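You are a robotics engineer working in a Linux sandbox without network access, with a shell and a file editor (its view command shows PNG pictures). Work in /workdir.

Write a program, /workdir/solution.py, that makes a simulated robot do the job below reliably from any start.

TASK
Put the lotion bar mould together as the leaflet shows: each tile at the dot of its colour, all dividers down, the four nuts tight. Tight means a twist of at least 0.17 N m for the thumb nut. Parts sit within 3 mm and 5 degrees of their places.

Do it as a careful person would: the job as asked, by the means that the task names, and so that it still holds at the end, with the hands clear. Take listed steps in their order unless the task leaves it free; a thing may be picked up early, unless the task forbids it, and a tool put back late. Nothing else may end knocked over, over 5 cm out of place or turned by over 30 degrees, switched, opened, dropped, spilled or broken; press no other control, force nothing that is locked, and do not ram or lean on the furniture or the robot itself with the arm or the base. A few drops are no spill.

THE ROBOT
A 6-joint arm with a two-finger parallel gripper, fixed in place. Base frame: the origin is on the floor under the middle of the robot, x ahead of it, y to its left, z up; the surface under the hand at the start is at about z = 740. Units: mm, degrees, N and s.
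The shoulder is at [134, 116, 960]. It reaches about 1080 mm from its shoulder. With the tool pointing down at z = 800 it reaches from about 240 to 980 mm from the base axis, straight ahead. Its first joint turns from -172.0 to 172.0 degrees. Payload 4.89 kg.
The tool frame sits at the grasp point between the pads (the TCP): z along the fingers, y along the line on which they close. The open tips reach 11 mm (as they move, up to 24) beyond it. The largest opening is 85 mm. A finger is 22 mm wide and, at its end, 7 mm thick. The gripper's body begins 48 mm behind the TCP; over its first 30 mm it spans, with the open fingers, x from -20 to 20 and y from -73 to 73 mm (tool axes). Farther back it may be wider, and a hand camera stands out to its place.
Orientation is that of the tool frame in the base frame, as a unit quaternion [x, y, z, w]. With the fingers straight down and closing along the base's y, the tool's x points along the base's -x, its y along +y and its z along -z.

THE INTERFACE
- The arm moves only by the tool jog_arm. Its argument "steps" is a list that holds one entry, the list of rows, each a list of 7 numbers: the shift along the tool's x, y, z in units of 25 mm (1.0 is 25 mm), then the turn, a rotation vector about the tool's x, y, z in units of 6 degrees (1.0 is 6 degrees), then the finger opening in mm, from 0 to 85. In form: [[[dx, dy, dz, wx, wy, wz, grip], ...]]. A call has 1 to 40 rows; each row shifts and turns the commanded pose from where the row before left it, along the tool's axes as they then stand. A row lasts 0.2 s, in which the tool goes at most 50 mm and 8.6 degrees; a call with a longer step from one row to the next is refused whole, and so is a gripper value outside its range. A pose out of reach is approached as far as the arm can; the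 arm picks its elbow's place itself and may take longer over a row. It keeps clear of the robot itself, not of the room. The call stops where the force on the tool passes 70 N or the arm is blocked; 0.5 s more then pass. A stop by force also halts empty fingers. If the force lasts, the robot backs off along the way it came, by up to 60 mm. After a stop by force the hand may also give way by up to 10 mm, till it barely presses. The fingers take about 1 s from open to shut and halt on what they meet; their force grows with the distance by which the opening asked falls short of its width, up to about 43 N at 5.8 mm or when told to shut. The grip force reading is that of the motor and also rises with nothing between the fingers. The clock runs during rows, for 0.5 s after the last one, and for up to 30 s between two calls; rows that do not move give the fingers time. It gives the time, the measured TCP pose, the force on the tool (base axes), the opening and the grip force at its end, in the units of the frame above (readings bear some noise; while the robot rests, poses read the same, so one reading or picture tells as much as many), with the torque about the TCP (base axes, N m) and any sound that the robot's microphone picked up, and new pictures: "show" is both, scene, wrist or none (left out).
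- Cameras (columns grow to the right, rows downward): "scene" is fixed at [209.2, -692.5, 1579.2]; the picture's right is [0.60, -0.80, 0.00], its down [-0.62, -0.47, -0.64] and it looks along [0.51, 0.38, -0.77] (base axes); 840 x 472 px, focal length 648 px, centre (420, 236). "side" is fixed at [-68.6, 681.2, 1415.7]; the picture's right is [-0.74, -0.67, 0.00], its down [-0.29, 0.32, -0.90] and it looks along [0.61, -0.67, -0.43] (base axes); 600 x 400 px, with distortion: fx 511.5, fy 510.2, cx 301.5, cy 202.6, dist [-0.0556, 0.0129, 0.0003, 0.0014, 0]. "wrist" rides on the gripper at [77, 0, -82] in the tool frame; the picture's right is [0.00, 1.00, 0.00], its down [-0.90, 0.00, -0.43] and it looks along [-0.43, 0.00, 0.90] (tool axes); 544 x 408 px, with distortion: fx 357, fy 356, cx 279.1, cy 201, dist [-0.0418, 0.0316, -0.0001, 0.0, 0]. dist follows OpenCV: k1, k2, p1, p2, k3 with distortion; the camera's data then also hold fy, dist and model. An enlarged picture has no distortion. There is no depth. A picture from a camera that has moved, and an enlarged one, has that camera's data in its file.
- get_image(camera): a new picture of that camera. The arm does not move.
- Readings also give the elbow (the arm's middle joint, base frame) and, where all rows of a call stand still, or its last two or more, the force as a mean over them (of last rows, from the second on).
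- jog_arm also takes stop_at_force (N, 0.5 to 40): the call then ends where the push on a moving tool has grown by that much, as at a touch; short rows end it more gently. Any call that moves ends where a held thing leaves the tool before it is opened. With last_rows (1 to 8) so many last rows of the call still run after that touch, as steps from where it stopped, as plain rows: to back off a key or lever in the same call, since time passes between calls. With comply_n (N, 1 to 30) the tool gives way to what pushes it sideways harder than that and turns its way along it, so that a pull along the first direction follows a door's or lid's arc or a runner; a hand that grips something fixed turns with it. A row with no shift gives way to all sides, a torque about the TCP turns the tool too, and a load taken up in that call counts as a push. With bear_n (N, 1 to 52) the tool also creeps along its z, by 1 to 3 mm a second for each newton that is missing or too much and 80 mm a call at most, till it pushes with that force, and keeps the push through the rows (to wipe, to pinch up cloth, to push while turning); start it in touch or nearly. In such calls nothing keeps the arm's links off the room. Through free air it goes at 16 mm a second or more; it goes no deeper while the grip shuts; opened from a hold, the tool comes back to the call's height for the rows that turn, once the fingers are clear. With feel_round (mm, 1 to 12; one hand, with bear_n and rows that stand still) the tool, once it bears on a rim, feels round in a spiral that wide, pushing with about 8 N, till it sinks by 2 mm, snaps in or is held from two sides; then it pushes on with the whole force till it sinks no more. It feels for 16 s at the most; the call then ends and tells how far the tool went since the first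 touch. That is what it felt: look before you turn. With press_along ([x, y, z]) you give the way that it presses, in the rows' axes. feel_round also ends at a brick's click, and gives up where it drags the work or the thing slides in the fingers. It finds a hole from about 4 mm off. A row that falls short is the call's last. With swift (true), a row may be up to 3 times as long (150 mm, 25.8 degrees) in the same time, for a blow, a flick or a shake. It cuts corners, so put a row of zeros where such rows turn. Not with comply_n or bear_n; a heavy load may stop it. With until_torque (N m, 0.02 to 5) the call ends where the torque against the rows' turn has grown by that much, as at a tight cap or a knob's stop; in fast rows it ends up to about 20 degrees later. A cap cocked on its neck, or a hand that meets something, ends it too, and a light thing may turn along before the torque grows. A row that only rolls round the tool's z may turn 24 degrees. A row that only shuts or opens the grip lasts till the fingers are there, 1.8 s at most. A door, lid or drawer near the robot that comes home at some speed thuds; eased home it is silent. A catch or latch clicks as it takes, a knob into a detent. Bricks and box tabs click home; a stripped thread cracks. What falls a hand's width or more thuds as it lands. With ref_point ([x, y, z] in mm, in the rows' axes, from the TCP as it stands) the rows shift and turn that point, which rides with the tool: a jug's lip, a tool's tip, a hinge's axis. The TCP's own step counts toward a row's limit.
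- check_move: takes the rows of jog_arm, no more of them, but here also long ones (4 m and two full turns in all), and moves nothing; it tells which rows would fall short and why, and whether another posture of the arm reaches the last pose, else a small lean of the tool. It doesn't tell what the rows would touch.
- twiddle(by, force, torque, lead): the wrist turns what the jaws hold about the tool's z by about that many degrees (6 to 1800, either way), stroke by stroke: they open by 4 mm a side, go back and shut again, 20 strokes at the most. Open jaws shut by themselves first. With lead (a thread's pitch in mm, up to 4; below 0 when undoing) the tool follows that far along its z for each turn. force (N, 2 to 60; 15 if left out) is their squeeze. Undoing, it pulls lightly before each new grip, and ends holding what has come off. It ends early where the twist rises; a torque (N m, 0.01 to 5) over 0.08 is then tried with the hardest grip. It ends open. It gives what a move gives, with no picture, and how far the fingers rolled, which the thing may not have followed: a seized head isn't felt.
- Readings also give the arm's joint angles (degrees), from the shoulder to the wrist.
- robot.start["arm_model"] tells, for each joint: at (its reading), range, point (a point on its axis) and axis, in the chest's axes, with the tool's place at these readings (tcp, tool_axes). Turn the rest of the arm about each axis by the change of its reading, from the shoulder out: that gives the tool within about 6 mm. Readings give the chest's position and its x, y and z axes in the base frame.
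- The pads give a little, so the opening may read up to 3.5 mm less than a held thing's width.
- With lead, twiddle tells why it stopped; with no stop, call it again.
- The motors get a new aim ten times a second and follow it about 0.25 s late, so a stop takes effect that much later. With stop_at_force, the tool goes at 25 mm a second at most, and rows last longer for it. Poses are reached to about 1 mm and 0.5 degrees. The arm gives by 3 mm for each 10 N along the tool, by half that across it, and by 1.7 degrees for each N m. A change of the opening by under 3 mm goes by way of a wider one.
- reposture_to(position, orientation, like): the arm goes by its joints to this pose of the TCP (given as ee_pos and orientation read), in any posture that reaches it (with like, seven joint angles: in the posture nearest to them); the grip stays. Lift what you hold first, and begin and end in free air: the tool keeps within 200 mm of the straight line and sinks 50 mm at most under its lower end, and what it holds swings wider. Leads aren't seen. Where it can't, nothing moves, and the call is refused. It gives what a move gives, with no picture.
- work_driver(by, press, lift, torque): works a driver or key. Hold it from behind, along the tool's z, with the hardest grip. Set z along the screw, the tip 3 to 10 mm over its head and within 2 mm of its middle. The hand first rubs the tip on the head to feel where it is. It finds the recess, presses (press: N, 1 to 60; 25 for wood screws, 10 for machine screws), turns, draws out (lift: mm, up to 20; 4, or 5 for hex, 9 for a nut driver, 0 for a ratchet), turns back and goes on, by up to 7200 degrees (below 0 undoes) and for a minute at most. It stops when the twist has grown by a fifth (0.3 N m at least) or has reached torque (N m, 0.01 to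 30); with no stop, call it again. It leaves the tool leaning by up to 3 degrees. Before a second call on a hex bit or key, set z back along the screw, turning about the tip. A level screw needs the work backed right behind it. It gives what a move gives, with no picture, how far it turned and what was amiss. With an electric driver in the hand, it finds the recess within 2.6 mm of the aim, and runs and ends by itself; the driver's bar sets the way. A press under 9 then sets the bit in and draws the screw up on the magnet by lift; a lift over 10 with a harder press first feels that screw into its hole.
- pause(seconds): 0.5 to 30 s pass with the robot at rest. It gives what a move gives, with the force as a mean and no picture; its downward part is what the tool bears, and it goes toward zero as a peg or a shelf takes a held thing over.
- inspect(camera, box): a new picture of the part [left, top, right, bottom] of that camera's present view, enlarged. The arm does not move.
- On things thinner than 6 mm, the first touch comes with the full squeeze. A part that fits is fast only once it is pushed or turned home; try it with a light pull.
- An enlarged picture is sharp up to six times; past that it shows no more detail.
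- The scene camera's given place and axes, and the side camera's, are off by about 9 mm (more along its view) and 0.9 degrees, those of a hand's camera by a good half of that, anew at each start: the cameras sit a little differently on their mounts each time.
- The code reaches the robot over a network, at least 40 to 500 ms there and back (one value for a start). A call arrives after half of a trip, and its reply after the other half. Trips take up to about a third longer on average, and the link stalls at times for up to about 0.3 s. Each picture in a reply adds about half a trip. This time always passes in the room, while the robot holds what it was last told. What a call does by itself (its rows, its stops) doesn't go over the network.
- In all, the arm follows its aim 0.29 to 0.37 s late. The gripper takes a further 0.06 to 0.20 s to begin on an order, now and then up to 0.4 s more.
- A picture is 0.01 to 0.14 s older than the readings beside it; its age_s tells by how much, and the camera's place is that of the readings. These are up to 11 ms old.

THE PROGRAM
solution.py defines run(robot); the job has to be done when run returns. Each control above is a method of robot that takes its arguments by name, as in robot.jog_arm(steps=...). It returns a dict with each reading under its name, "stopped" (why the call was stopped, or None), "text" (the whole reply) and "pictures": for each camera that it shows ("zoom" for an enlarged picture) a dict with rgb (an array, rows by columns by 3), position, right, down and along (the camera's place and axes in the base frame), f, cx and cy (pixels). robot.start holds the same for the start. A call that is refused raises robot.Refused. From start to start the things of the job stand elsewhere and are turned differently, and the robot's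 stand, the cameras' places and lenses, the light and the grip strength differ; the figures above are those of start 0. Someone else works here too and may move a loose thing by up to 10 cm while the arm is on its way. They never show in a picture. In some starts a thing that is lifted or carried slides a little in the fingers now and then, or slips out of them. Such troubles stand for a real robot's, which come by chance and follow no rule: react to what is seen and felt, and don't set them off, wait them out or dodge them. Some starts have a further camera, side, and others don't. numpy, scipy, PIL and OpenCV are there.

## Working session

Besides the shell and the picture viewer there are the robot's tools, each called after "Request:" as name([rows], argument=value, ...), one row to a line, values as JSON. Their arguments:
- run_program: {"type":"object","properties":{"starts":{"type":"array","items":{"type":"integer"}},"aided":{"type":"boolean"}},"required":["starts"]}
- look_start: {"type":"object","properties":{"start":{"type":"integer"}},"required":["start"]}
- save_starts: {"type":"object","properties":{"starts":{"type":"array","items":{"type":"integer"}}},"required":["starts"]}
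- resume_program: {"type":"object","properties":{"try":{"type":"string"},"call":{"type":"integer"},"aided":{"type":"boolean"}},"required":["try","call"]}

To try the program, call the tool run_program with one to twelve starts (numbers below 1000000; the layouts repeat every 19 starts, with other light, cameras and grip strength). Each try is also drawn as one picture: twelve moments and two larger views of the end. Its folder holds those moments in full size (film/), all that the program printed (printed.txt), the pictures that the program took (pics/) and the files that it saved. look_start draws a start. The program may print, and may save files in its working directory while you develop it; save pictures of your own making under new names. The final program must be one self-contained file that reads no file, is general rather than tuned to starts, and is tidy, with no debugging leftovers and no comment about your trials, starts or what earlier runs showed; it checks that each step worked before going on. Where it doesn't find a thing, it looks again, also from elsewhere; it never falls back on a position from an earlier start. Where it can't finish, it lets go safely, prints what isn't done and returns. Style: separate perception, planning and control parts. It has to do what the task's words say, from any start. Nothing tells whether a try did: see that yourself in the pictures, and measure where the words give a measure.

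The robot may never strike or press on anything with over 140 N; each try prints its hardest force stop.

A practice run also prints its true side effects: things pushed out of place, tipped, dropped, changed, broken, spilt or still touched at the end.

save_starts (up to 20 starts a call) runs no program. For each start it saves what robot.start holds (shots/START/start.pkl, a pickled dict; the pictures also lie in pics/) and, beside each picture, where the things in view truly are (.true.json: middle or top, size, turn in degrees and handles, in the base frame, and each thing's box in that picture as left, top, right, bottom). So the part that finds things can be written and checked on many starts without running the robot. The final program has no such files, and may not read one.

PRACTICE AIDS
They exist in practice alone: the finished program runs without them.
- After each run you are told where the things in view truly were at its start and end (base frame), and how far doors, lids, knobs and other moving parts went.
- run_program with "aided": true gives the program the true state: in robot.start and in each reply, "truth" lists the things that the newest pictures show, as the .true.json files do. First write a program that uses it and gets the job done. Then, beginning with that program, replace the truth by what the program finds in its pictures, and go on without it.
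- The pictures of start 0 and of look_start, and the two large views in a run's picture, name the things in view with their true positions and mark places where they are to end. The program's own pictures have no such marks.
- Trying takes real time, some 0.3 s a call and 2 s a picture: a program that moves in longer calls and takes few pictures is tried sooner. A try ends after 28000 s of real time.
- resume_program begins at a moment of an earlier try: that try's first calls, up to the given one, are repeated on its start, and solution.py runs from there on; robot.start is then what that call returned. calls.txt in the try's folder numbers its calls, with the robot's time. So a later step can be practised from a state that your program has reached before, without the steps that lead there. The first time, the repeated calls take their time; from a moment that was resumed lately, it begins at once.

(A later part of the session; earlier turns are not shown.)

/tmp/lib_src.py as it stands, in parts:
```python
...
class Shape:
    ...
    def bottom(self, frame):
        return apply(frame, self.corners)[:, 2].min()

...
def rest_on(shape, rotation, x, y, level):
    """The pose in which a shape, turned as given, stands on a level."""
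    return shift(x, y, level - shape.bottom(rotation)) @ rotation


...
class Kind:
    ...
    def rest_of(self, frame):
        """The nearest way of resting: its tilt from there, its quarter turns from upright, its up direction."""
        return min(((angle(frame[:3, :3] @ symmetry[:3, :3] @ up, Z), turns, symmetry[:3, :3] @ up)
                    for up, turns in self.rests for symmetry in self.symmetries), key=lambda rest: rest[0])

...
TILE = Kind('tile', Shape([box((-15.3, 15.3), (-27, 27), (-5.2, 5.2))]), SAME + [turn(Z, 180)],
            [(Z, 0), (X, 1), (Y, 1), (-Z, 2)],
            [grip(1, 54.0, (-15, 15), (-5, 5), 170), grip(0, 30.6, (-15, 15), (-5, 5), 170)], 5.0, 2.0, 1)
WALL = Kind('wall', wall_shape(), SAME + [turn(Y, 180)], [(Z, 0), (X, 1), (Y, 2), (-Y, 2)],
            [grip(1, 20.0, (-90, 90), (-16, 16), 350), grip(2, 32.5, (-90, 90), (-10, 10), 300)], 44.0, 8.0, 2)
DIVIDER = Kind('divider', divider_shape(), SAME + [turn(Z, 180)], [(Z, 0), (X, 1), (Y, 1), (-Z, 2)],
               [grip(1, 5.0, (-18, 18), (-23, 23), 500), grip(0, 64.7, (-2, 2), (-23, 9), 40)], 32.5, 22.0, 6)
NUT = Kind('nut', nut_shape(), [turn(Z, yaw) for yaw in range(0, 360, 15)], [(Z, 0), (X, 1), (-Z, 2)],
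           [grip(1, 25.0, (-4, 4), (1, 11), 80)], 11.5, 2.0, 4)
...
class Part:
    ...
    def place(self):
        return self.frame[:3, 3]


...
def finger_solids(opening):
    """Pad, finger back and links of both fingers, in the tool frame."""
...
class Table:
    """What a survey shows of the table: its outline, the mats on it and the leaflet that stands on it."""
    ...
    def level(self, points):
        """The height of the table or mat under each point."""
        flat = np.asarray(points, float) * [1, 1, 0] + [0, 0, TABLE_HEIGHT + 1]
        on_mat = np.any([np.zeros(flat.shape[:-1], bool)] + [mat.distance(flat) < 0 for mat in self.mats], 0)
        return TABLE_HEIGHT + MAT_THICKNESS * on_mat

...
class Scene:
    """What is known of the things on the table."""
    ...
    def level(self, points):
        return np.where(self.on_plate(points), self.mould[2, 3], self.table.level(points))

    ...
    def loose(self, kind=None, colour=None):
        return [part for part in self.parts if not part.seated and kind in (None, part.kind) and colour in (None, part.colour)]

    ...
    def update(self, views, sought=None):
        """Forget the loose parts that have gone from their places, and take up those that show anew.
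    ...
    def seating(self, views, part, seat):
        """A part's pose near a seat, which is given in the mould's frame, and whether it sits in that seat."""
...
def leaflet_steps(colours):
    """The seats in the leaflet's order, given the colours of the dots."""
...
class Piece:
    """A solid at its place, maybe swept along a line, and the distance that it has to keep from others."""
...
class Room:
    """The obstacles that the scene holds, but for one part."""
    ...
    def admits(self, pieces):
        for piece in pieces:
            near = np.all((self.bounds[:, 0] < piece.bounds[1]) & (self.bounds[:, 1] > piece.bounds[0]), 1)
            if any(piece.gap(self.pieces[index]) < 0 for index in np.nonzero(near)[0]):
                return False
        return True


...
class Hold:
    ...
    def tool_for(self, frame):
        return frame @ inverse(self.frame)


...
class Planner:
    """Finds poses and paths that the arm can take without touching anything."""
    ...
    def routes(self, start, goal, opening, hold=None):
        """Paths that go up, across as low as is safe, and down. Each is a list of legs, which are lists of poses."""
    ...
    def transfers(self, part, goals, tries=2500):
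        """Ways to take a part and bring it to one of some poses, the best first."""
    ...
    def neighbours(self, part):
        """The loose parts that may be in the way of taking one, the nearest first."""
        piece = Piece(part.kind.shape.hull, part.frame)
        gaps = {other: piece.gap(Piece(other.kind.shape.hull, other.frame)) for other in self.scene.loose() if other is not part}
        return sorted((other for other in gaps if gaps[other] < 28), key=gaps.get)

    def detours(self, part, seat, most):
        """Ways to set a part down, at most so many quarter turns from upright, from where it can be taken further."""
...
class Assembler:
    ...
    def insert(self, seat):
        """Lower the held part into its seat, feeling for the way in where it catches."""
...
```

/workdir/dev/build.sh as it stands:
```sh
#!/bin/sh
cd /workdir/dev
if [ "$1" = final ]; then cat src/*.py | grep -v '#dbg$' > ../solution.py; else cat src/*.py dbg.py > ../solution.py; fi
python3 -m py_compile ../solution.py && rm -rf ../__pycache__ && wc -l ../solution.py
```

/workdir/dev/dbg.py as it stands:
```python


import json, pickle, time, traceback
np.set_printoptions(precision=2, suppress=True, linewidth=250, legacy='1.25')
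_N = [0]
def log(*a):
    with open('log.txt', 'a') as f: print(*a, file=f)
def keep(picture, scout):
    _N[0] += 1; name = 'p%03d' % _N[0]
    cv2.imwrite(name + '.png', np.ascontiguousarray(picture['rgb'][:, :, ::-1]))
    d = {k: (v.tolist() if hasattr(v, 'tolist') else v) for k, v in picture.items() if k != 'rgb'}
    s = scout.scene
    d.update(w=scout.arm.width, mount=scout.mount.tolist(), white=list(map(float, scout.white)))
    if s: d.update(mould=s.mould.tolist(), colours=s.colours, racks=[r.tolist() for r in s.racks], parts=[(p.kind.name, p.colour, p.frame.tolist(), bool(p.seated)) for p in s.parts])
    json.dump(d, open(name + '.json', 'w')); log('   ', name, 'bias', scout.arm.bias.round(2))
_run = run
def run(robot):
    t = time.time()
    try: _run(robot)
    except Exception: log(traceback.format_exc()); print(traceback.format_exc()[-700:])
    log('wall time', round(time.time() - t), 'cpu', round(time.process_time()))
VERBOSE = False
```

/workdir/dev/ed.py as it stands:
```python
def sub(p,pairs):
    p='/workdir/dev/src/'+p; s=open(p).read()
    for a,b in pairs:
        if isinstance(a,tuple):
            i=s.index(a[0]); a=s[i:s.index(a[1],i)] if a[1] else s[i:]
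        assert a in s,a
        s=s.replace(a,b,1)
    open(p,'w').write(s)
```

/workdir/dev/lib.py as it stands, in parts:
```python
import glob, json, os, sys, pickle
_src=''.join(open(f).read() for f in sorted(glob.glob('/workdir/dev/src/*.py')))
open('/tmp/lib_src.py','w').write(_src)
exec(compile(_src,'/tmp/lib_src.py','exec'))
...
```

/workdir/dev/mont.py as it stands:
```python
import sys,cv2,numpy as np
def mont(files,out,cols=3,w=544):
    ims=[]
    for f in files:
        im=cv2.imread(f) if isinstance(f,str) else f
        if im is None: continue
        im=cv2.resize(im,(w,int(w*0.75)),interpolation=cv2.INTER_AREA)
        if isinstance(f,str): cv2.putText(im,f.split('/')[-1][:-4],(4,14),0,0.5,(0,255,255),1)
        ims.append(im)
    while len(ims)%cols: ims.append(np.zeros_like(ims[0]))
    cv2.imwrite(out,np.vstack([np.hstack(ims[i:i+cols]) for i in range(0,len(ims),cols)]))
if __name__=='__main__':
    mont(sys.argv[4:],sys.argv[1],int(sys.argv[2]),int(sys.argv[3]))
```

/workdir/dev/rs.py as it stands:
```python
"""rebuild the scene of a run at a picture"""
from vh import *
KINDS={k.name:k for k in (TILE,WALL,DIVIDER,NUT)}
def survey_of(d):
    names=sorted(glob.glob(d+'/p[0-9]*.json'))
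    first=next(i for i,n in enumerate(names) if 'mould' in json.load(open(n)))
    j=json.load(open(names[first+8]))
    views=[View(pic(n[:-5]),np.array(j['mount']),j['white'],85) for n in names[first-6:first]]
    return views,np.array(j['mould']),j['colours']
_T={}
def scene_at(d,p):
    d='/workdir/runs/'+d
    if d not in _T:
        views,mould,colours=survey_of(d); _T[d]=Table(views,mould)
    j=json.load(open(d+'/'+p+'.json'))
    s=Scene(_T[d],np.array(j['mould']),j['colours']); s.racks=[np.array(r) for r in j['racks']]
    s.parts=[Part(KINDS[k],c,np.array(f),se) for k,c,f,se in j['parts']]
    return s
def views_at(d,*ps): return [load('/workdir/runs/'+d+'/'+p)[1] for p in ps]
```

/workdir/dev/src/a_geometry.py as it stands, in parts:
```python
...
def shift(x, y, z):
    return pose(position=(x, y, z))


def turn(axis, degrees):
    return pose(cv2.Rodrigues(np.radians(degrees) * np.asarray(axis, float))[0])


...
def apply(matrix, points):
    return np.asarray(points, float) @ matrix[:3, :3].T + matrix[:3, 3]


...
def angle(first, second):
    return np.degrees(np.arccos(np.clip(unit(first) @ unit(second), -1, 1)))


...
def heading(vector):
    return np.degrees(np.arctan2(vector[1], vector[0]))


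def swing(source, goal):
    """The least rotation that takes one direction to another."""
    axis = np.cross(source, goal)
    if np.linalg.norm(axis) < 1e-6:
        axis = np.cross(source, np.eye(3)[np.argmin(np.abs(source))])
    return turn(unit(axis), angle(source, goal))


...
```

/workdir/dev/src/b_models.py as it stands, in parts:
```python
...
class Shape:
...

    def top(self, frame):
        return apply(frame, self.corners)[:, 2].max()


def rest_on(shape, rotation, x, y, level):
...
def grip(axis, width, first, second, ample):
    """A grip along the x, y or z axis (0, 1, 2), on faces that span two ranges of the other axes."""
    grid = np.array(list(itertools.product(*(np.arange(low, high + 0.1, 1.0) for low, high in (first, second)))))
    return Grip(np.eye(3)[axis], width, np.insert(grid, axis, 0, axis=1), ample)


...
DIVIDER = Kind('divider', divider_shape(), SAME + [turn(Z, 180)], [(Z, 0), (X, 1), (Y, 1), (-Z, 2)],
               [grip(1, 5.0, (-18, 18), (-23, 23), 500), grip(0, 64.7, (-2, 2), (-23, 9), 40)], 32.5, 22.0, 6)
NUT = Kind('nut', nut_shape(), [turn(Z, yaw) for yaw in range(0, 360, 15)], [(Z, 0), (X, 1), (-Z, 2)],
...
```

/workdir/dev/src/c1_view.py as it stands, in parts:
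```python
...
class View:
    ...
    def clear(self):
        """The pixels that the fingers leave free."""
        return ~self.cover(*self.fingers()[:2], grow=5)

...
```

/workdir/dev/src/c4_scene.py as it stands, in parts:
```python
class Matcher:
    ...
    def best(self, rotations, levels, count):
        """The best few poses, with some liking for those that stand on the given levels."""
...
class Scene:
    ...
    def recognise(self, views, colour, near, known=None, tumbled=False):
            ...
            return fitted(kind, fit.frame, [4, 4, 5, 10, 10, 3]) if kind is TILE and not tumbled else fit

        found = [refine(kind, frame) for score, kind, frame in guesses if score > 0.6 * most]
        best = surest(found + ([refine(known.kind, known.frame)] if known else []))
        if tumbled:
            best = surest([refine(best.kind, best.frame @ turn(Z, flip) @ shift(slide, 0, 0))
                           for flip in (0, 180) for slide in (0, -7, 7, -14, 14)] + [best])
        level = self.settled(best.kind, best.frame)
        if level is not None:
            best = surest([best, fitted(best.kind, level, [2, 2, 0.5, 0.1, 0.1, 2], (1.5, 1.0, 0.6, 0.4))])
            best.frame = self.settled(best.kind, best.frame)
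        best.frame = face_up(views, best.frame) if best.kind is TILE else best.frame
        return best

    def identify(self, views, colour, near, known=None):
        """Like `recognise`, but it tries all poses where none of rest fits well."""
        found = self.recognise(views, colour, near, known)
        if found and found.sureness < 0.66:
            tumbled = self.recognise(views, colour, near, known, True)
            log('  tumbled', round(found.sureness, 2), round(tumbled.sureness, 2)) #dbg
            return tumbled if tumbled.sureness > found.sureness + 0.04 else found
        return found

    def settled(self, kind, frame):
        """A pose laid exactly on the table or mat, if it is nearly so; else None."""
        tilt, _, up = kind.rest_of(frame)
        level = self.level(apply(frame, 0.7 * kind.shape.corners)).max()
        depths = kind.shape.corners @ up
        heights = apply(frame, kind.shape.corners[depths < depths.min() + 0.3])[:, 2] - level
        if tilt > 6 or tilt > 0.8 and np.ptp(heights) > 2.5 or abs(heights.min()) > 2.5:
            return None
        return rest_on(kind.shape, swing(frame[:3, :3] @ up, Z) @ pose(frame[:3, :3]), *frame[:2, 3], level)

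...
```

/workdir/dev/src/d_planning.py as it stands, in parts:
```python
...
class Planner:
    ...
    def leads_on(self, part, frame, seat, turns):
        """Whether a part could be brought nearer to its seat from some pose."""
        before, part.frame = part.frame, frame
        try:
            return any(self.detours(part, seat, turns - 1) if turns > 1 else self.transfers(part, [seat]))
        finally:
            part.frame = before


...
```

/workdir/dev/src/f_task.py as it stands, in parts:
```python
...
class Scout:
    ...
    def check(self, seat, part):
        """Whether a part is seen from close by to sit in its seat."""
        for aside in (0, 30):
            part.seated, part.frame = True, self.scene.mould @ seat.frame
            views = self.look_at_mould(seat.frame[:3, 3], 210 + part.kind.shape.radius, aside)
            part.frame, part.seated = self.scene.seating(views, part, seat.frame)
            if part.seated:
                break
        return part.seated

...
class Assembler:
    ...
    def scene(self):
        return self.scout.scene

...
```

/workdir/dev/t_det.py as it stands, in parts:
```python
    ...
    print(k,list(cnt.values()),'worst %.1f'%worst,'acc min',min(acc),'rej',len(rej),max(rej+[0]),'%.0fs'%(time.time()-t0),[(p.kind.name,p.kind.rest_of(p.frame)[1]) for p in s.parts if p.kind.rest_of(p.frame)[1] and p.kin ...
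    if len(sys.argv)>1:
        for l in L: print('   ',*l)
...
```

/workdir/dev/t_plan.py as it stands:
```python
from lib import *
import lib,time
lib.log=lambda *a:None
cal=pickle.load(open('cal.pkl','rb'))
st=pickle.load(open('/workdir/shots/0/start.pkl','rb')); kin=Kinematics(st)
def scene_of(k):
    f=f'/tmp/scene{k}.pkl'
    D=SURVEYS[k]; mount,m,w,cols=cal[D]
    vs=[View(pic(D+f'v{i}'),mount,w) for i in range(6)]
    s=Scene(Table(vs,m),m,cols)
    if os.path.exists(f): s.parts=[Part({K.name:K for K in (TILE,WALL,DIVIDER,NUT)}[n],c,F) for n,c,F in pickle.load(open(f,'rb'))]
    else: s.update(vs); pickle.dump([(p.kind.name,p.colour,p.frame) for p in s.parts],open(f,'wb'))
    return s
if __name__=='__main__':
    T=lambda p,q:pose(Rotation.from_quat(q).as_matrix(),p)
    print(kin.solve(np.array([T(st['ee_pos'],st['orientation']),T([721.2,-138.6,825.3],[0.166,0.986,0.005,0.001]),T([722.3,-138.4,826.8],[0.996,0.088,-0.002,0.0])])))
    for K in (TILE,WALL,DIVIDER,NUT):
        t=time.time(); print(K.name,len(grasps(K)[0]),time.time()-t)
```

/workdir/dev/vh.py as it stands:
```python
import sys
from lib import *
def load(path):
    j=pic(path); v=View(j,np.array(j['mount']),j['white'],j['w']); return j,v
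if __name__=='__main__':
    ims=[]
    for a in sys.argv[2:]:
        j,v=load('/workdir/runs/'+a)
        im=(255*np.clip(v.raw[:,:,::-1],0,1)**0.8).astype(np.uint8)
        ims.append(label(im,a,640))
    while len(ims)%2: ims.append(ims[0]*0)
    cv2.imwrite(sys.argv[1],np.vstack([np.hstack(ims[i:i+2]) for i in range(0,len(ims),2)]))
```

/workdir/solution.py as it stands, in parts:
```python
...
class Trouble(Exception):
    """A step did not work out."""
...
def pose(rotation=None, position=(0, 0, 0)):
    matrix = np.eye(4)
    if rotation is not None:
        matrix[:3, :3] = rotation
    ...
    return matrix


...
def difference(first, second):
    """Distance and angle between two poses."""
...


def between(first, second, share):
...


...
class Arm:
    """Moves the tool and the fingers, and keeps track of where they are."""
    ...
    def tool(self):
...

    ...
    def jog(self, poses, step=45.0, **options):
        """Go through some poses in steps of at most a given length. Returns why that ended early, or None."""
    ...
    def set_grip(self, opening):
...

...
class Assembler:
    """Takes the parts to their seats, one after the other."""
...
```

```bash
cd /workdir/dev; cat > t_drop.py <<'EOF'
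from t_plan import *
import collections
rng=np.random.default_rng(int(sys.argv[2]) if len(sys.argv)>2 else 0)
K={k.name:k for k in (TILE,WALL,DIVIDER,NUT)}[sys.argv[1]]
tally=collections.Counter()
for trial in range(int(sys.argv[3]) if len(sys.argv)>3 else 24):
    k=int(rng.integers(19)); s=scene_of(k); P=Planner(kin,s)
    for p in s.parts:
        if p.kind is DIVIDER: p.frame=rest_on(p.kind.shape,turn(Z,heading(np.cross(p.frame[:3,1],Z))),*p.place[:2],749); s.racks.append(p.frame.copy())
    seats=leaflet_steps(s.colours); n=rng.choice([i for i,x in enumerate(seats) if x.kind is K])
    for seat in seats[:n]:
        p=s.loose(seat.kind,seat.colour)[0]; p.frame=s.mould@seat.frame; p.seated=True
    seat=seats[n]; p=s.loose(K,seat.colour)[0]; G=s.mould@seat.frame@shift(0,0,6.4*(K is NUT)); room=Room(s,p)
    up,turns=K.rests[1+trial%(len(K.rests)-1)]
    if K is DIVIDER: up,turns=K.rests[2]
    for _ in range(200):
        xy=(p.place+(G[:3,3]-p.place)*rng.uniform(0,1))[:2]+rng.normal(0,15,2); R=turn(Z,rng.uniform(0,360))@swing(up,Z)
        F=rest_on(K.shape,R,*xy,0); lv=s.level(apply(F,K.shape.corners)); F=shift(0,0,lv.max())@F
        if room.admits([Piece(K.shape.hull,shift(0,0,0.1)@F)]) and np.ptp(lv)<1.5: break
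    p.frame=F; t0=time.time(); out=[]; res='LONG'
    for _ in range(4):
        tr=next(P.transfers(p,[G]),None); direct=tr is not None
        tr=tr or next(P.detours(p,G,K.rest_of(p.frame)[1]),None)
        if not tr: res='NOPLAN'; out.append([(o.kind.name) for o in P.neighbours(p)]); break
        A=tr.hold.tool_for(p.frame); B=tr.hold.tool_for(tr.goal)
        r=next(P.routes(shift(0,0,16)@A,shift(0,0,K.entry+18 if direct else 32)@B,tr.hold.width,tr.hold),None)
        low=min(apply(A,x.corners)[:,2].min() for x in finger_solids(round(tr.hold.width)))-K.shape.bottom(p.frame)
        out.append(f'w{tr.hold.width} o{tr.opening} lean {angle(A[:3,2],-Z):.0f}>{angle(B[:3,2],-Z):.0f} low {low:.1f} route {bool(r)}')
        p.frame=tr.goal
        if direct: res='ok'; break
    tally[res]+=1
    print(k,seat.name,up,(F[:3,3]-s.mould[:3,3]).round(),res,out,'%.0fs'%(time.time()-t0),flush=True)
print(tally)
EOF
export OMP_NUM_THREADS=1; timeout 550 python3 t_drop.py divider 0 24 | cut -c1-200; cat /tmp/det.txt | cut -c1-220
```

```text
16 divider 4 [0. 1. 0.] [  42. -214.    3.] NOPLAN [[]] 2s
2 divider 1 [0. 1. 0.] [  29. -203.    3.] ok ['w64.7 o82.7 lean 45>45 low 0.9 route True', 'w5.0 o23.0 lean 0>0 low 24.2 route True'] 1s
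0 divider 2 [0. 1. 0.] [  20. -126.    3.] NOPLAN [[]] 0s
4 divider 6 [0. 1. 0.] [ 107. -115.   -6.] NOPLAN [[]] 1s
17 divider 2 [0. 1. 0.] [  46. -201.    3.] NOPLAN [['divider', 'divider']] 1s
17 divider 6 [0. 1. 0.] [  42. -228.    3.] ok ['w64.7 o82.7 lean 45>45 low 0.9 route True', 'w5.0 o23.0 lean 0>0 low 24.2 route True'] 1s
10 divider 6 [0. 1. 0.] [  56. -180.    3.] NOPLAN [[]] 2s
5 divider 5 [0. 1. 0.] [  36. -158.   -6.] ok ['w64.7 o82.7 lean 45>45 low 0.7 route True', 'w5.0 o23.0 lean 0>0 low 24.2 route True'] 1s
12 divider 1 [0. 1. 0.] [  41. -217.    3.] ok ['w64.7 o82.7 lean 45>45 low 0.9 route True', 'w5.0 o23.0 lean 0>0 low 24.2 route True'] 1s
12 divider 3 [0. 1. 0.] [  49. -226.    3.] NOPLAN [['divider']] 1s
13 divider 2 [0. 1. 0.] [  51. -198.    3.] NOPLAN [['divider', 'divider']] 2s
12 divider 4 [0. 1. 0.] [  98. -147.   -6.] NOPLAN [[]] 2s
14 divider 3 [0. 1. 0.] [  55. -152.   -6.] NOPLAN [[]] 2s
2 divider 5 [0. 1. 0.] [  44. -196.    3.] NOPLAN [['divider']] 2s
12 divider 3 [0. 1. 0.] [  47. -227.    3.] NOPLAN [['divider']] 2s
14 divider 5 [0. 1. 0.] [ 113. -131.   -6.] NOPLAN [[]] 2s
8 divider 5 [0. 1. 0.] [  46. -209.    3.] NOPLAN [['divider']] 1s
0 divider 1 [0. 1. 0.] [  45. -224.    3.] NOPLAN [['divider', 'divider', 'divider']] 2s
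8 divider 2 [0. 1. 0.] [ 110. -208.    3.] NOPLAN [['divider', 'divider']] 1s
2 divider 6 [0. 1. 0.] [107. -79.  -6.] NOPLAN [[]] 3s
15 divider 1 [0. 1. 0.] [  45. -203.    3.] ok ['w64.7 o82.7 lean 45>45 low 0.9 route True', 'w5.0 o23.0 lean 0>0 low 24.2 route True'] 1s
13 divider 1 [0. 1. 0.] [  38. -193.    3.] NOPLAN [['divider', 'divider']] 1s
0 divider 1 [0. 1. 0.] [  36. -209.    3.] NOPLAN [['divider', 'divider']] 1s
6 divider 5 [0. 1. 0.] [  88. -154.   -6.] NOPLAN [[]] 2s
Counter({'NOPLAN': 19, 'ok': 5})
Traceback (most recent call last):
  File "/workdir/dev/t_det.py", line 18, in <module>
    acc=[l[-1] for l in L if l[-1]>0.25]; rej=[l[-1] for l in L if l[-1]<=0.25]
                             ^^^^^^^^^^
TypeError: '>' not supported between instances of 'tuple' and 'float'
```

```bash
cd /workdir/dev; cat > /tmp/e1.py <<'EOF'
import sys; sys.path.insert(0,'/workdir/dev')
from ed import sub
sub('d_planning.py',[
("return any(self.detours(part, seat, turns - 1) if turns > 1 else self.transfers(part, [seat]))",
 "return any(self.transfers(part, [seat])) or turns > 0 and any(self.detours(part, seat, turns - 1))"),
])
sub('b_models.py',[
("""grip(0, 64.7, (-2, 2), (-23, 9), 40)], 32.5""","""grip(0, 64.7, (-2, 2), (-23, 9), 40),
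                grip(2, 46.4, (-18, 18), (-2, 2), 80)], 32.5"""),
])
EOF
python3 /tmp/e1.py; sed -i 's/acc=\[l\[-1\] for l in L if l\[-1\]>0.25\]; rej=\[l\[-1\] for l in L if l\[-1\]<=0.25\]/S=[l[-1][-1] if l[-1] else 0 for l in L if l[0]=="found"]; acc=[x for x in S if x>0.25]; rej=[x for x in S if x<=0.25]/' t_det.py
export OMP_NUM_THREADS=1; (python3 t_det.py > /tmp/det.txt 2>&1 &) ; timeout 550 python3 t_drop.py divider 0 24 | cut -c1-200; cat /tmp/det.txt | cut -c1-220
```

```text
16 divider 4 [0. 1. 0.] [  42. -214.    3.] ok ['w64.7 o82.7 lean 0>0 low 1.5 route True', 'w64.7 o82.7 lean 45>45 low 0.7 route True', 'w5.0 o23.0 lean 0>0 low 24.2 route True'] 3s
2 divider 1 [0. 1. 0.] [  29. -203.    3.] ok ['w64.7 o82.7 lean 45>45 low 0.9 route True', 'w5.0 o23.0 lean 0>0 low 24.2 route True'] 1s
0 divider 2 [0. 1. 0.] [  20. -126.    3.] NOPLAN [[]] 1s
4 divider 6 [0. 1. 0.] [ 107. -115.   -6.] ok ['w46.4 o64.4 lean 0>0 low 1.3 route True', 'w64.7 o82.7 lean 45>45 low 0.9 route True', 'w5.0 o23.0 lean 0>0 low 24.2 route True'] 3s
17 divider 2 [0. 1. 0.] [  46. -201.    3.] ok ['w64.7 o82.7 lean 0>0 low 1.5 route True', 'w64.7 o82.7 lean 45>45 low 0.7 route True', 'w5.0 o23.0 lean 0>0 low 24.2 route True'] 1s
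17 divider 6 [0. 1. 0.] [  42. -228.    3.] ok ['w64.7 o82.7 lean 45>45 low 0.9 route True', 'w5.0 o23.0 lean 0>0 low 24.2 route True'] 1s
10 divider 6 [0. 1. 0.] [  56. -180.    3.] ok ['w64.7 o82.7 lean 0>0 low 1.5 route True', 'w64.7 o82.7 lean 45>45 low 0.7 route True', 'w5.0 o23.0 lean 0>0 low 24.2 route True'] 3s
5 divider 5 [0. 1. 0.] [  36. -158.   -6.] ok ['w64.7 o82.7 lean 45>45 low 0.7 route True', 'w5.0 o23.0 lean 0>0 low 24.2 route True'] 2s
12 divider 1 [0. 1. 0.] [  41. -217.    3.] ok ['w64.7 o82.7 lean 45>45 low 0.9 route True', 'w5.0 o23.0 lean 0>0 low 24.2 route True'] 1s
12 divider 3 [0. 1. 0.] [  49. -226.    3.] ok ['w46.4 o58.4 lean 0>0 low 1.3 route True', 'w64.7 o82.7 lean 45>45 low 0.7 route True', 'w5.0 o23.0 lean 0>0 low 24.2 route True'] 2s
13 divider 2 [0. 1. 0.] [  51. -198.    3.] ok ['w64.7 o82.7 lean 0>0 low 1.5 route True', 'w64.7 o82.7 lean 45>45 low 0.7 route True', 'w5.0 o23.0 lean 0>0 low 24.2 route True'] 2s
12 divider 4 [0. 1. 0.] [  98. -147.   -6.] ok ['w64.7 o82.7 lean 0>0 low 1.5 route True', 'w64.7 o82.7 lean 45>45 low 0.7 route True', 'w5.0 o23.0 lean 0>0 low 24.2 route True'] 3s
14 divider 3 [0. 1. 0.] [  55. -152.   -6.] ok ['w64.7 o82.7 lean 0>0 low 1.5 route True', 'w64.7 o82.7 lean 45>45 low 0.9 route True', 'w5.0 o23.0 lean 0>0 low 24.2 route True'] 2s
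2 divider 5 [0. 1. 0.] [  44. -196.    3.] ok ['w64.7 o82.7 lean 0>0 low 1.5 route True', 'w64.7 o82.7 lean 45>45 low 0.7 route True', 'w5.0 o23.0 lean 0>0 low 24.2 route True'] 3s
12 divider 3 [0. 1. 0.] [  47. -227.    3.] ok ['w64.7 o82.7 lean 0>0 low 1.5 route True', 'w64.7 o82.7 lean 45>45 low 0.7 route True', 'w5.0 o23.0 lean 0>0 low 24.2 route True'] 2s
14 divider 5 [0. 1. 0.] [ 113. -131.   -6.] ok ['w46.4 o64.4 lean 0>0 low 1.3 route True', 'w64.7 o82.7 lean 45>45 low 0.9 route True', 'w5.0 o23.0 lean 0>0 low 24.2 route True'] 2s
8 divider 5 [0. 1. 0.] [  46. -209.    3.] ok ['w46.4 o53.4 lean 0>0 low 1.3 route True', 'w64.7 o82.7 lean 45>45 low 0.9 route True', 'w5.0 o23.0 lean 0>0 low 24.2 route True'] 4s
0 divider 1 [0. 1. 0.] [  45. -224.    3.] ok ['w64.7 o82.7 lean 0>0 low 1.5 route True', 'w64.7 o82.7 lean 45>45 low 0.9 route True', 'w5.0 o23.0 lean 0>0 low 24.2 route True'] 2s
8 divider 2 [0. 1. 0.] [ 110. -208.    3.] NOPLAN [['divider', 'divider']] 1s
2 divider 6 [0. 1. 0.] [107. -79.  -6.] ok ['w46.4 o64.4 lean 0>0 low 1.3 route True', 'w64.7 o82.7 lean 45>45 low 0.7 route True', 'w5.0 o23.0 lean 0>0 low 24.2 route True'] 2s
15 divider 1 [0. 1. 0.] [  45. -203.    3.] ok ['w64.7 o82.7 lean 45>45 low 0.9 route True', 'w5.0 o23.0 lean 0>0 low 24.2 route True'] 1s
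13 divider 1 [0. 1. 0.] [  38. -193.    3.] ok ['w46.4 o64.4 lean 0>0 low 1.3 route True', 'w64.7 o82.7 lean 45>45 low 0.7 route True', 'w5.0 o23.0 lean 0>0 low 24.2 route True'] 2s
0 divider 1 [0. 1. 0.] [  36. -209.    3.] ok ['w46.4 o64.4 lean 0>0 low 1.3 route True', 'w64.7 o82.7 lean 45>45 low 0.9 route True', 'w5.0 o23.0 lean 0>0 low 24.2 route True'] 2s
6 divider 5 [0. 1. 0.] [  88. -154.   -6.] ok ['w64.7 o82.7 lean 0>0 low 1.5 route True', 'w64.7 o82.7 lean 45>45 low 0.9 route True', 'w5.0 o23.0 lean 0>0 low 24.2 route True'] 2s
Counter({'ok': 22, 'NOPLAN': 2})
0 [5, 2, 6, 4] worst 1.0 acc min 0.65 rej 0 0 34s [] []
1 [5, 2, 6, 4] worst 1.0 acc min 0.65 rej 1 0.0 33s [] []
```

```bash
cd /workdir/dev; export OMP_NUM_THREADS=1; for k in tile nut wall; do timeout 190 python3 t_drop.py $k 0 15 | sed 's/route True//g' | cut -c1-190; done; cat /tmp/det.txt | cut -c1-220
```

```text
16 pink tile [1. 0. 0.] [  30. -226.   16.] ok ['w54.0 o72.0 lean 45>45 low 7.6 '] 1s
12 yellow tile [0. 1. 0.] [ -19. -110.   27.] ok ['w30.6 o48.6 lean 0>0 low 27.0 ', 'w30.6 o48.6 lean 45>45 low 19.3 ', 'w54.0 o72.0 lean 0>0 low 3.2 '] 4s
1 yellow tile [-0. -0. -1.] [ -36. -216.    6.] ok ['w54.0 o72.0 lean 45>45 low 1.8 ', 'w54.0 o72.0 lean 45>45 low 7.6 '] 1s
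14 blue tile [1. 0. 0.] [  -8. -150.    7.] ok ['w54.0 o72.0 lean 0>0 low 15.3 ', 'w54.0 o72.0 lean 45>45 low 7.6 '] 1s
18 yellow tile [0. 1. 0.] [-6. 86. 27.] ok ['w30.6 o48.6 lean 45>45 low 19.3 ', 'w54.0 o72.0 lean 0>0 low 3.2 '] 1s
15 yellow tile [-0. -0. -1.] [ -26. -235.    6.] ok ['w54.0 o72.0 lean 45>45 low 1.8 ', 'w54.0 o72.0 lean 45>45 low 7.6 '] 1s
4 green tile [1. 0. 0.] [  28. -172.   16.] ok ['w54.0 o72.0 lean 0>0 low 15.3 ', 'w54.0 o72.0 lean 45>45 low 7.6 '] 1s
8 green tile [0. 1. 0.] [  13. -101.   27.] ok ['w30.6 o48.6 lean 0>0 low 27.0 ', 'w30.6 o48.6 lean 45>45 low 19.3 ', 'w54.0 o72.0 lean 0>0 low 3.2 '] 2s
1 pink tile [-0. -0. -1.] [  36. -279.    6.] ok ['w54.0 o72.0 lean 45>45 low 1.8 ', 'w54.0 o72.0 lean 45>45 low 7.6 '] 1s
2 green tile [1. 0. 0.] [  -3. -179.   16.] ok ['w54.0 o72.0 lean 45>45 low 7.6 '] 1s
2 blue tile [0. 1. 0.] [  -3. -183.   28.] ok ['w30.6 o48.6 lean 45>45 low 19.3 ', 'w54.0 o72.0 lean 0>0 low 3.2 '] 1s
0 yellow tile [-0. -0. -1.] [ -42. -271.    6.] ok ['w54.0 o72.0 lean 45>45 low 1.8 ', 'w54.0 o72.0 lean 45>45 low 7.6 '] 1s
2 blue tile [1. 0. 0.] [ -50. -357.   16.] ok ['w54.0 o72.0 lean 0>0 low 15.3 ', 'w54.0 o72.0 lean 45>45 low 7.6 '] 1s
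9 yellow tile [0. 1. 0.] [ -64. -239.   28.] ok ['w30.6 o48.6 lean 45>45 low 19.3 ', 'w54.0 o72.0 lean 0>0 low 3.2 '] 1s
18 purple tile [-0. -0. -1.] [ -52. -197.    6.] ok ['w54.0 o72.0 lean 45>45 low 1.8 ', 'w54.0 o72.0 lean 45>45 low 7.6 '] 1s
Counter({'ok': 15})
16 near wall [1. 0. 0.] [ 22. 190. 121.] ok ['w20.0 o38.0 lean 45>45 low 117.3 '] 1s
0 near wall [0. 1. 0.] [ 35. 210.  11.] ok ['w32.5 o50.5 lean 45>45 low 2.7 ', 'w20.0 o38.0 lean 45>45 low 117.3 '] 2s
15 far wall [-0. -1. -0.] [105. 124.  11.] ok ['w32.5 o44.5 lean 45>45 low 2.7 ', 'w20.0 o38.0 lean 45>45 low 117.3 '] 1s
10 far wall [1. 0. 0.] [ 43.  56. 120.] ok ['w20.0 o38.0 lean 45>45 low 117.3 '] 0s
18 far wall [0. 1. 0.] [ 41. 271.  11.] ok ['w32.5 o50.5 lean 45>45 low 2.7 ', 'w20.0 o38.0 lean 45>45 low 117.3 '] 2s
15 near wall [-0. -1. -0.] [ 41. 212.  11.] ok ['w32.5 o50.5 lean 45>45 low 2.7 ', 'w20.0 o38.0 lean 45>45 low 117.3 '] 1s
16 near wall [1. 0. 0.] [ 38. 186. 121.] ok ['w20.0 o38.0 lean 45>45 low 117.3 '] 0s
18 near wall [0. 1. 0.] [ 54. 171.  11.] ok ['w32.5 o50.5 lean 45>45 low 2.7 ', 'w20.0 o38.0 lean 45>45 low 117.3 '] 2s
14 far wall [-0. -1. -0.] [ 40. 210.  11.] ok ['w32.5 o50.5 lean 45>45 low 2.7 ', 'w20.0 o38.0 lean 45>45 low 117.3 '] 2s
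10 far wall [1. 0. 0.] [ 46.  79. 120.] ok ['w20.0 o38.0 lean 45>45 low 117.3 '] 0s
12 near wall [0. 1. 0.] [ 35. 276.  11.] ok ['w32.5 o50.5 lean 45>45 low 2.7 ', 'w20.0 o38.0 lean 45>45 low 117.3 '] 2s
5 far wall [-0. -1. -0.] [206. 387.   2.] ok ['w32.5 o50.5 lean 45>45 low 3.0 ', 'w20.0 o38.0 lean 45>45 low 117.3 '] 2s
13 far wall [1. 0. 0.] [210. 381. 112.] ok ['w20.0 o38.0 lean 45>45 low 117.3 '] 0s
16 far wall [0. 1. 0.] [90. 91. 11.] ok ['w32.5 o50.5 lean 45>45 low 2.7 ', 'w20.0 o38.0 lean 45>45 low 117.3 '] 2s
0 far wall [-0. -1. -0.] [ 42. 279.  11.] ok ['w32.5 o50.5 lean 45>45 low 2.7 ', 'w20.0 o38.0 lean 45>45 low 117.3 '] 2s
Counter({'ok': 15})
0 [5, 2, 6, 4] worst 1.0 acc min 0.65 rej 0 0 34s [] []
1 [5, 2, 6, 4] worst 1.0 acc min 0.65 rej 1 0.0 33s [] []
2 [5, 2, 6, 4] worst 4.9 acc min 0.54 rej 0 0 33s [] [('divider plate', [698.0, -535.0, 772.0], 0, array([ 699., -536.,  769.]), 0, 0), ('divider plate', [698.0, -573.0, 772.0], 0, array([ 700., -575.,  768.]), 1, 0)]
3 [5, 2, 6, 4] worst 1.6 acc min 0.69 rej 0 0 33s [] []
4 [5, 2, 6, 4] worst 3.3 acc min 0.55 rej 1 0.02 30s [] [('divider plate', [697.0, -641.0, 772.0], 0, array([ 696., -640.,  775.]), 1, 0), ('divider plate', [696.0, -679.0, 772.0], 0, array([ 695., -678.,  775.]), 1, 0)]
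5 [5, 2, 6, 4] worst 1.2 acc min 0.62 rej 0 0 31s [('wall', 2)] []
6 [5, 2, 6, 4] worst 7.2 acc min 0.61 rej 0 0 32s [] [('divider plate', [794.0, -525.0, 772.0], 0, array([ 792., -525.,  779.]), 1, 0), ('divider plate', [793.0, -563.0, 772.0], 0, array([ 792., -562.,  778.]), 1, 0), ('Traceback (most recent call last):
  File "/workdir/dev/t_drop.py", line 12, in <module>
    p=s.loose(seat.kind,seat.colour)[0]; p.frame=s.mould@seat.frame; p.seated=True
      ~~~~~~~~~~~~~~~~~~~~~~~~~~~~~~^^^
IndexError: list index out of range
```

```bash
cd /workdir/dev; export OMP_NUM_THREADS=1; mkdir -p /tmp/old; cp t_det.py mont.py cal.pkl /tmp/old/; sed 's#/workdir/dev/src/#/workdir/dev/src_015/#; s#/tmp/lib_src.py#/tmp/lib_src_old.py#g' lib.py > /tmp/old/lib.py; cd /tmp/old; sed -i 's/S=\[l\[-1\]\[-1\] if l\[-1\] else 0 for/S=[l[-1] for/; s/if len(sys.argv)>1:$/if 0:/' t_det.py; python3 t_det.py 2 4 6 | cut -c1-300; sleep 200; cat /tmp/det.txt | cut -c1-200
```

```text
2 [5, 2, 6, 4] worst 5.7 acc min 0.47 rej 1 0.12 30s [] [('divider plate', [698.0, -535.0, 772.0], 0, array([ 699., -536.,  769.]), 0, 0), ('divider plate', [698.0, -573.0, 772.0], 0, array([ 700., -575.,  767.]), 1, 0)]
4 [5, 2, 6, 4] worst 4.8 acc min 0.53 rej 4 0.15 33s [] [('divider plate', [698.0, -603.0, 772.0], 0, array([ 697., -603.,  775.]), 1, 0), ('divider plate', [697.0, -641.0, 772.0], 0, array([ 695., -640.,  776.]), 0, 0), ('divider plate', [696.0, -679.0, 772.0], 0, array([ 695., -678.,  775.]), 1, 0
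6 [5, 2, 6, 4] worst 8.9 acc min 0.49 rej 2 0.05 33s [] [('divider plate', [794.0, -525.0, 772.0], 0, array([ 792., -525.,  781.]), 1, 0), ('divider plate', [793.0, -563.0, 772.0], 0, array([ 792., -562.,  778.]), 1, 0), ('divider plate', [792.0, -601.0, 772.0], 0, array([ 791., -600.,  778.]), 1, 0
0 [5, 2, 6, 4] worst 1.0 acc min 0.65 rej 0 0 34s [] []
1 [5, 2, 6, 4] worst 1.0 acc min 0.65 rej 1 0.0 33s [] []
2 [5, 2, 6, 4] worst 4.9 acc min 0.54 rej 0 0 33s [] [('divider plate', [698.0, -535.0, 772.0], 0, array([ 699., -536.,  769.]), 0, 0), ('divider plate', [698.0, -573.0, 772.0], 0, array([ 700., -575.
3 [5, 2, 6, 4] worst 1.6 acc min 0.69 rej 0 0 33s [] []
4 [5, 2, 6, 4] worst 3.3 acc min 0.55 rej 1 0.02 30s [] [('divider plate', [697.0, -641.0, 772.0], 0, array([ 696., -640.,  775.]), 1, 0), ('divider plate', [696.0, -679.0, 772.0], 0, array([ 695., -6
5 [5, 2, 6, 4] worst 1.2 acc min 0.62 rej 0 0 31s [('wall', 2)] []
6 [5, 2, 6, 4] worst 7.2 acc min 0.61 rej 0 0 32s [] [('divider plate', [794.0, -525.0, 772.0], 0, array([ 792., -525.,  779.]), 1, 0), ('divider plate', [793.0, -563.0, 772.0], 0, array([ 792., -562.
7 [5, 2, 6, 4] worst 6.6 acc min 0.51 rej 0 0 27s [] [('grooved wall', [623.0, 8.0, 765.0], 0, array([630.,   8., 765.]), 0, 0)]
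8 [5, 2, 6, 4] worst 15.4 acc min 0.48 rej 0 0 34s [] [('grooved wall', [620.0, 98.0, 765.0], 0, array([626.,  98., 765.]), 0, 0), ('grooved wall', [757.0, 170.0, 765.0], 4, array([742., 172., 767.]),
9 [5, 2, 6, 4] worst 5.6 acc min 0.42 rej 0 0 32s [] [('divider plate', [682.0, -534.0, 772.0], 0, array([ 685., -534.,  767.]), 1, 0), ('divider plate', [679.0, -572.0, 772.0], 0, array([ 682., -573.
10 [5, 2, 6, 4] worst 1.4 acc min 0.63 rej 0 0 35s [] []
11 [5, 2, 6, 4] worst 1.7 acc min 0.43 rej 1 0.1 36s [] []
12 [5, 2, 6, 4] worst 1.4 acc min 0.61 rej 1 0.23 36s [] []
13 [5, 2, 6, 4] worst 1.3 acc min 0.65 rej 0 0 29s [] []
14 [5, 2, 6, 4] worst 1.2 acc min 0.65 rej 0 0 26s [('nut', 2)] []
15 [5, 2, 6, 4] worst 18.7 acc min 0.5 rej 0 0 29s [] [('grooved wall', [852.0, 54.0, 763.0], 3, array([871.,  52., 762.]), 3, 0)]
16 [5, 2, 6, 4] worst 52.8 acc min 0.38 rej 1 0.0 30s [] [('grooved wall', [720.0, 59.0, 765.0], 0, array([773.,  63., 765.]), 0, 0), ('grooved wall', [890.0, 139.0, 763.0], 3, array([905., 135., 762.
```

```bash
cd /workdir/dev; export OMP_NUM_THREADS=1; rm -f /tmp/scene*.pkl; cat > t_sur.py <<'EOF'
from rs import *
import lib,time
L=[]; lib.log=lambda *a:L.append(a)
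for d in sys.argv[1:]:
    d='/workdir/runs/'+d; names=sorted(glob.glob(d+'/p[0-9]*.json'))
    vs,m,cols=survey_of(d); L.clear(); t0=time.time()
    s=Scene(Table(vs,m),m,cols); s.update(vs)
    S=[(l[1],l[-1][-1] if l[-1] else 0) for l in L if l[0]=="found"]
    print(d[-11:],[sum(p.kind is K for p in s.parts) for K in (TILE,WALL,DIVIDER,NUT)],'nuts',[round(p.sureness,2) for p in s.parts if p.kind is NUT],'low',[x for x in S if x[1]<0.5],'%.0fs'%(time.time()-t0),flush=True)
EOF
(python3 t_sur.py 015_start4{0,1,2,3,4,6} > /tmp/a.txt &) ; python3 t_sur.py 015_start5{0,2,3,4,5,6}; sleep 10; cat /tmp/a.txt
```

```text
015_start50 [5, 2, 6, 4] nuts [0.69, 0.68, 0.65, 0.69] low [] 34s
015_start52 [5, 2, 6, 4] nuts [0.76, 0.67, 0.63, 0.67] low [('white', 0.0)] 32s
015_start53 [5, 2, 6, 4] nuts [0.67, 0.72, 0.74, 0.68] low [('brown', 0.44)] 34s
015_start54 [5, 2, 6, 4] nuts [0.58, 0.73, 0.66, 0.72] low [('brown', 0.42)] 33s
015_start55 [5, 2, 6, 4] nuts [0.7, 0.72, 0.66, 0.7] low [] 36s
015_start56 [5, 2, 6, 4] nuts [0.73, 0.69, 0.7, 0.69] low [('brown', 0.16)] 37s
015_start40 [5, 2, 6, 4] nuts [0.65, 0.67, 0.67, 0.56] low [('brown', 0.19), ('brown', 0.18)] 36s
015_start41 [5, 2, 6, 4] nuts [0.61, 0.59, 0.53, 0.67] low [] 32s
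015_start42 [5, 2, 6, 4] nuts [0.72, 0.71, 0.72, 0.55] low [('white', 0.02)] 35s
015_start43 [5, 2, 6, 4] nuts [0.66, 0.71, 0.56, 0.57] low [] 34s
015_start44 [5, 2, 6, 4] nuts [0.69, 0.64, 0.66, 0.75] low [] 32s
015_start46 [5, 2, 6, 4] nuts [0.66, 0.63, 0.57, 0.56] low [('brown', 0.36), ('white', 0.0)] 36s
```

```bash
cd /workdir/dev; export OMP_NUM_THREADS=1; cat > /tmp/t3.py <<'EOF'
import sys; sys.path.insert(0,'/workdir/dev')
from rs import *
import lib,re
L=[]; lib.log=lambda *a:L.append(a)
for d in sorted(glob.glob('/workdir/runs/015_*')):
    ps=[]; out=[]
    for l in open(d+'/log.txt'):
        m=re.match(r'\s+(p\d\d\d) bias',l)
        if m: ps.append(m[1])
        m=re.match(r'  check (far|near) wall',l)
        if m:
            s=scene_at(d.split('/')[-1],ps[-1]); vs=views_at(d.split('/')[-1],*ps[-2:]); seat=[x for x in leaflet_steps(s.colours) if x.name==m[1]+' wall'][0]
            p=min([p for p in s.parts if p.kind is WALL],key=lambda p:np.linalg.norm(p.place-apply(s.mould,seat.frame[:3,3])))
            r=s.seating(vs,p,seat.frame); out.append((r[1],L[-1][-2:]))
    print(d[-7:],out)
EOF
python3 /tmp/t3.py
```

```text
start40 [(True, (0.87, 0.61)), (True, (0.85, 0.62))]
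start41 [(True, (0.85, 0.61)), (True, (0.86, 0.63))]
start42 [(True, (0.89, 0.63)), (True, (0.9, 0.61))]
start43 [(True, (0.9, 0.65)), (True, (0.88, 0.63))]
start44 [(True, (0.9, 0.65)), (True, (0.88, 0.61))]
start46 [(True, (0.88, 0.64)), (True, (0.86, 0.61))]
start50 [(True, (0.88, 0.62)), (True, (0.87, 0.6))]
start52 [(True, (0.88, 0.64)), (True, (0.87, 0.64))]
start53 [(True, (0.91, 0.65)), (True, (0.88, 0.61))]
start54 [(True, (0.9, 0.67)), (True, (0.88, 0.61))]
start55 [(True, (0.86, 0.62)), (True, (0.82, 0.6))]
start56 [(True, (0.87, 0.62)), (True, (0.86, 0.61))]
```

```bash
cd /workdir/dev; sed -i 's/if found and found.sureness < 0.66:/if found and found.sureness < 0.7:/' src/c4_scene.py
python3 - <<'EOF'
s=open('dbg.py').read()
s=s.replace("    json.dump(d,","    d['truth'] = _T[0]\n    json.dump(d,")
s+='''_T = [None]
_call = Arm.call
def call(self, name, **a):
    r = _call(self, name, **a)
    if name == 'inspect': _T[0] = json.loads(json.dumps(r.get('truth'), default=lambda o: o.tolist()))
    return r
Arm.call = call
'''
open('dbg.py','w').write(s)
open('chaos.py','w').write('''
_rng = np.random.default_rng()
_P = {'tile': 0.4, 'wall': 0.5, 'divider': 0.4, 'nut': 0.4}
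_seen, _armed = set(), [False]
_carry, _move, _fill = Assembler.carry, Arm.move, Assembler.fill
def fill_(self, seat):
    _armed[0] = seat.name not in _seen and _rng.random() < _P[seat.kind.name]
    _seen.add(seat.name)
    _fill(self, seat)
def move(self, poses, step=45.0):
    if step != 23.0 or not _armed[0]:
        return _move(self, poses, step)
    _armed[0] = False
    path = []
    for first, second in itertools.pairwise([self.aim, *poses]):
        count = int(difference(first, second)[0] / 23) + 1
        path += [between(first, second, share) for share in np.arange(1, count + 1) / count]
    far = [k for k, p in enumerate(path) if np.linalg.norm(p[:2, 3] - path[0][:2, 3]) > 15]
    k = int(_rng.integers(far[0] if far else 0, len(path)))
    tilt = _rng.uniform(0, 25) * (_rng.random() < 0.5) * (abs(self.width - 20) > 2)
    end = shift(0, 0, tilt * 0.8) @ path[k]
    end = pose((turn(apply(turn(Z, _rng.uniform(0, 360)), X), tilt) @ end)[:3, :3], end[:3, 3])
    self.jog(path[:k + 1] + [end], 23.0)
    log('CHAOS drop at', self.tool[:3, 3].round(), 'tilt', round(tilt))
    self.set_grip(min(self.width + 8, 85.0))
    self.set_grip(0.0)
    raise Trouble('chaos')
Assembler.fill, Arm.move = fill_, move
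''')
s=open('build.sh').read()
s=s.replace('else cat src/*.py dbg.py','elif [ "$1" = chaos ]; then cat src/*.py dbg.py chaos.py > ../solution.py; else cat src/*.py dbg.py')
open('build.sh','w').write(s)
EOF
./build.sh chaos; cat > lint.py <<'EOF'
import ast,sys,builtins,symtable
src=open('/workdir/solution.py').read(); tree=ast.parse(src)
top=symtable.symtable(src,'s','exec'); G={s.get_name() for s in top.get_symbols() if s.is_assigned() or s.is_imported() or s.is_namespace()}|set(dir(builtins))
def walk(t):
    for s in t.get_symbols():
        if s.is_global() and s.is_referenced() and s.get_name() not in G: print('undefined',s.get_name(),t.get_name())
        if t.get_type()=='function' and s.is_local() and not s.is_referenced() and not s.is_parameter() and not s.get_name().startswith(('_','.')) and not any(s.get_name() in [x.get_name() for x in c.get_symbols()] for c in t.get_children()): print('unused local',s.get_name(),t.get_name())
    for c in t.get_children(): walk(c)
walk(top)
names={n.id for n in ast.walk(tree) if isinstance(n,ast.Name) and isinstance(n.ctx,ast.Load)}; attrs={n.attr for n in ast.walk(tree) if isinstance(n,ast.Attribute) and isinstance(n.ctx,ast.Load)}
print('unused top',[g for g in G-set(dir(builtins)) if g not in names])
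defs={f.name for c in ast.walk(tree) if isinstance(c,ast.ClassDef) for f in c.body if isinstance(f,ast.FunctionDef)}
print('unused methods',[d for d in defs if d not in attrs and not d.startswith('__')])
stored={n.attr for n in ast.walk(tree) if isinstance(n,ast.Attribute) and isinstance(n.ctx,ast.Store)}|{t.target.id for c in ast.walk(tree) if isinstance(c,ast.ClassDef) for t in c.body if isinstance(t,ast.AnnAssign)}|{t.targets[0].id for c in ast.walk(tree) if isinstance(c,ast.ClassDef) for t in c.body if isinstance(t,ast.Assign)}
own={n.attr for n in ast.walk(tree) if isinstance(n,ast.Attribute) and (isinstance(n.value,ast.Name) and n.value.id in('self','arm','scene','view','part','hold','seat','kind','table') or isinstance(n.value,ast.Attribute) and n.value.attr in('arm','scene','scout','planner','kinematics','table','kind','shape'))}
print('unknown attrs',own-defs-stored); print('unused attrs',stored-attrs)
print('long lines',[(i+1,len(l)) for i,l in enumerate(src.split('\n')) if len(l)>120 and not l.endswith('#dbg')].__len__())
EOF
python3 lint.py
```

```text
2015 ../solution.py
unused local angles lathe
undefined self top
undefined frame top
unused local links finger_solids
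unused local colour dot_pixels
unused local expected dot_pixels
unused local mount misfit
unused local dots misfit
unused local spread edge_offsets
unused local pixels fit_edges
unused local cells share
unused local sides leaflet
unused local levels recognise
unused local middle routes
unused local height routes
unused local shape clearings
unused local room clearings
unused local piece neighbours
unused local x survey_views
unused local y survey_views
unused local yaw survey_views
unused local pitch survey_views
unused top ['_carry', 'pickle']
unused methods ['top']
unknown attrs set()
unused attrs set()
long lines 21
```

```bash
cd /workdir/dev; cat > /tmp/e1.py <<'EOF'
import sys; sys.path.insert(0,'/workdir/dev')
from ed import sub
sub('c4_scene.py',[
("        if level is not None:\n","        if level is not best.frame:\n"),
("if it is nearly so; else None.","if it is nearly so; else the pose itself."),
("""abs(heights.min()) > 2.5:
            return None""","""abs(heights.min()) > 2.5:
            return frame"""),
])
sub('f_task.py',[("            part.seated, part.frame = True, self.scene.mould @ seat.frame\n","            part.frame = self.scene.mould @ seat.frame\n")])
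sub('b_models.py',[("""
    def top(self, frame):
        return apply(frame, self.corners)[:, 2].max()
""","")])
EOF
python3 /tmp/e1.py; ./build.sh chaos; export OMP_NUM_THREADS=1; python3 t_cases.py stand55 stack52
```

```text
2012 ../solution.py
== stand55 [ 474. -156.  760.] True 1.9s
      review True white [ 472.9 -159.5  763.2] ('divider', array([ 473.8, -160.8,  763.2]), array([0., 0.])) 0.8
== stack52 [ 492. -165.  760.] True 2.7s
      review True white [ 487.6 -162.2  742.4] ('divider', array([ 487.6, -162.3,  742.4]), array([0., 1.])) 0.74
    found white [ 442. -251.  765.] ('divider', array([ 443., -250.,  763.]), 0.85)
```

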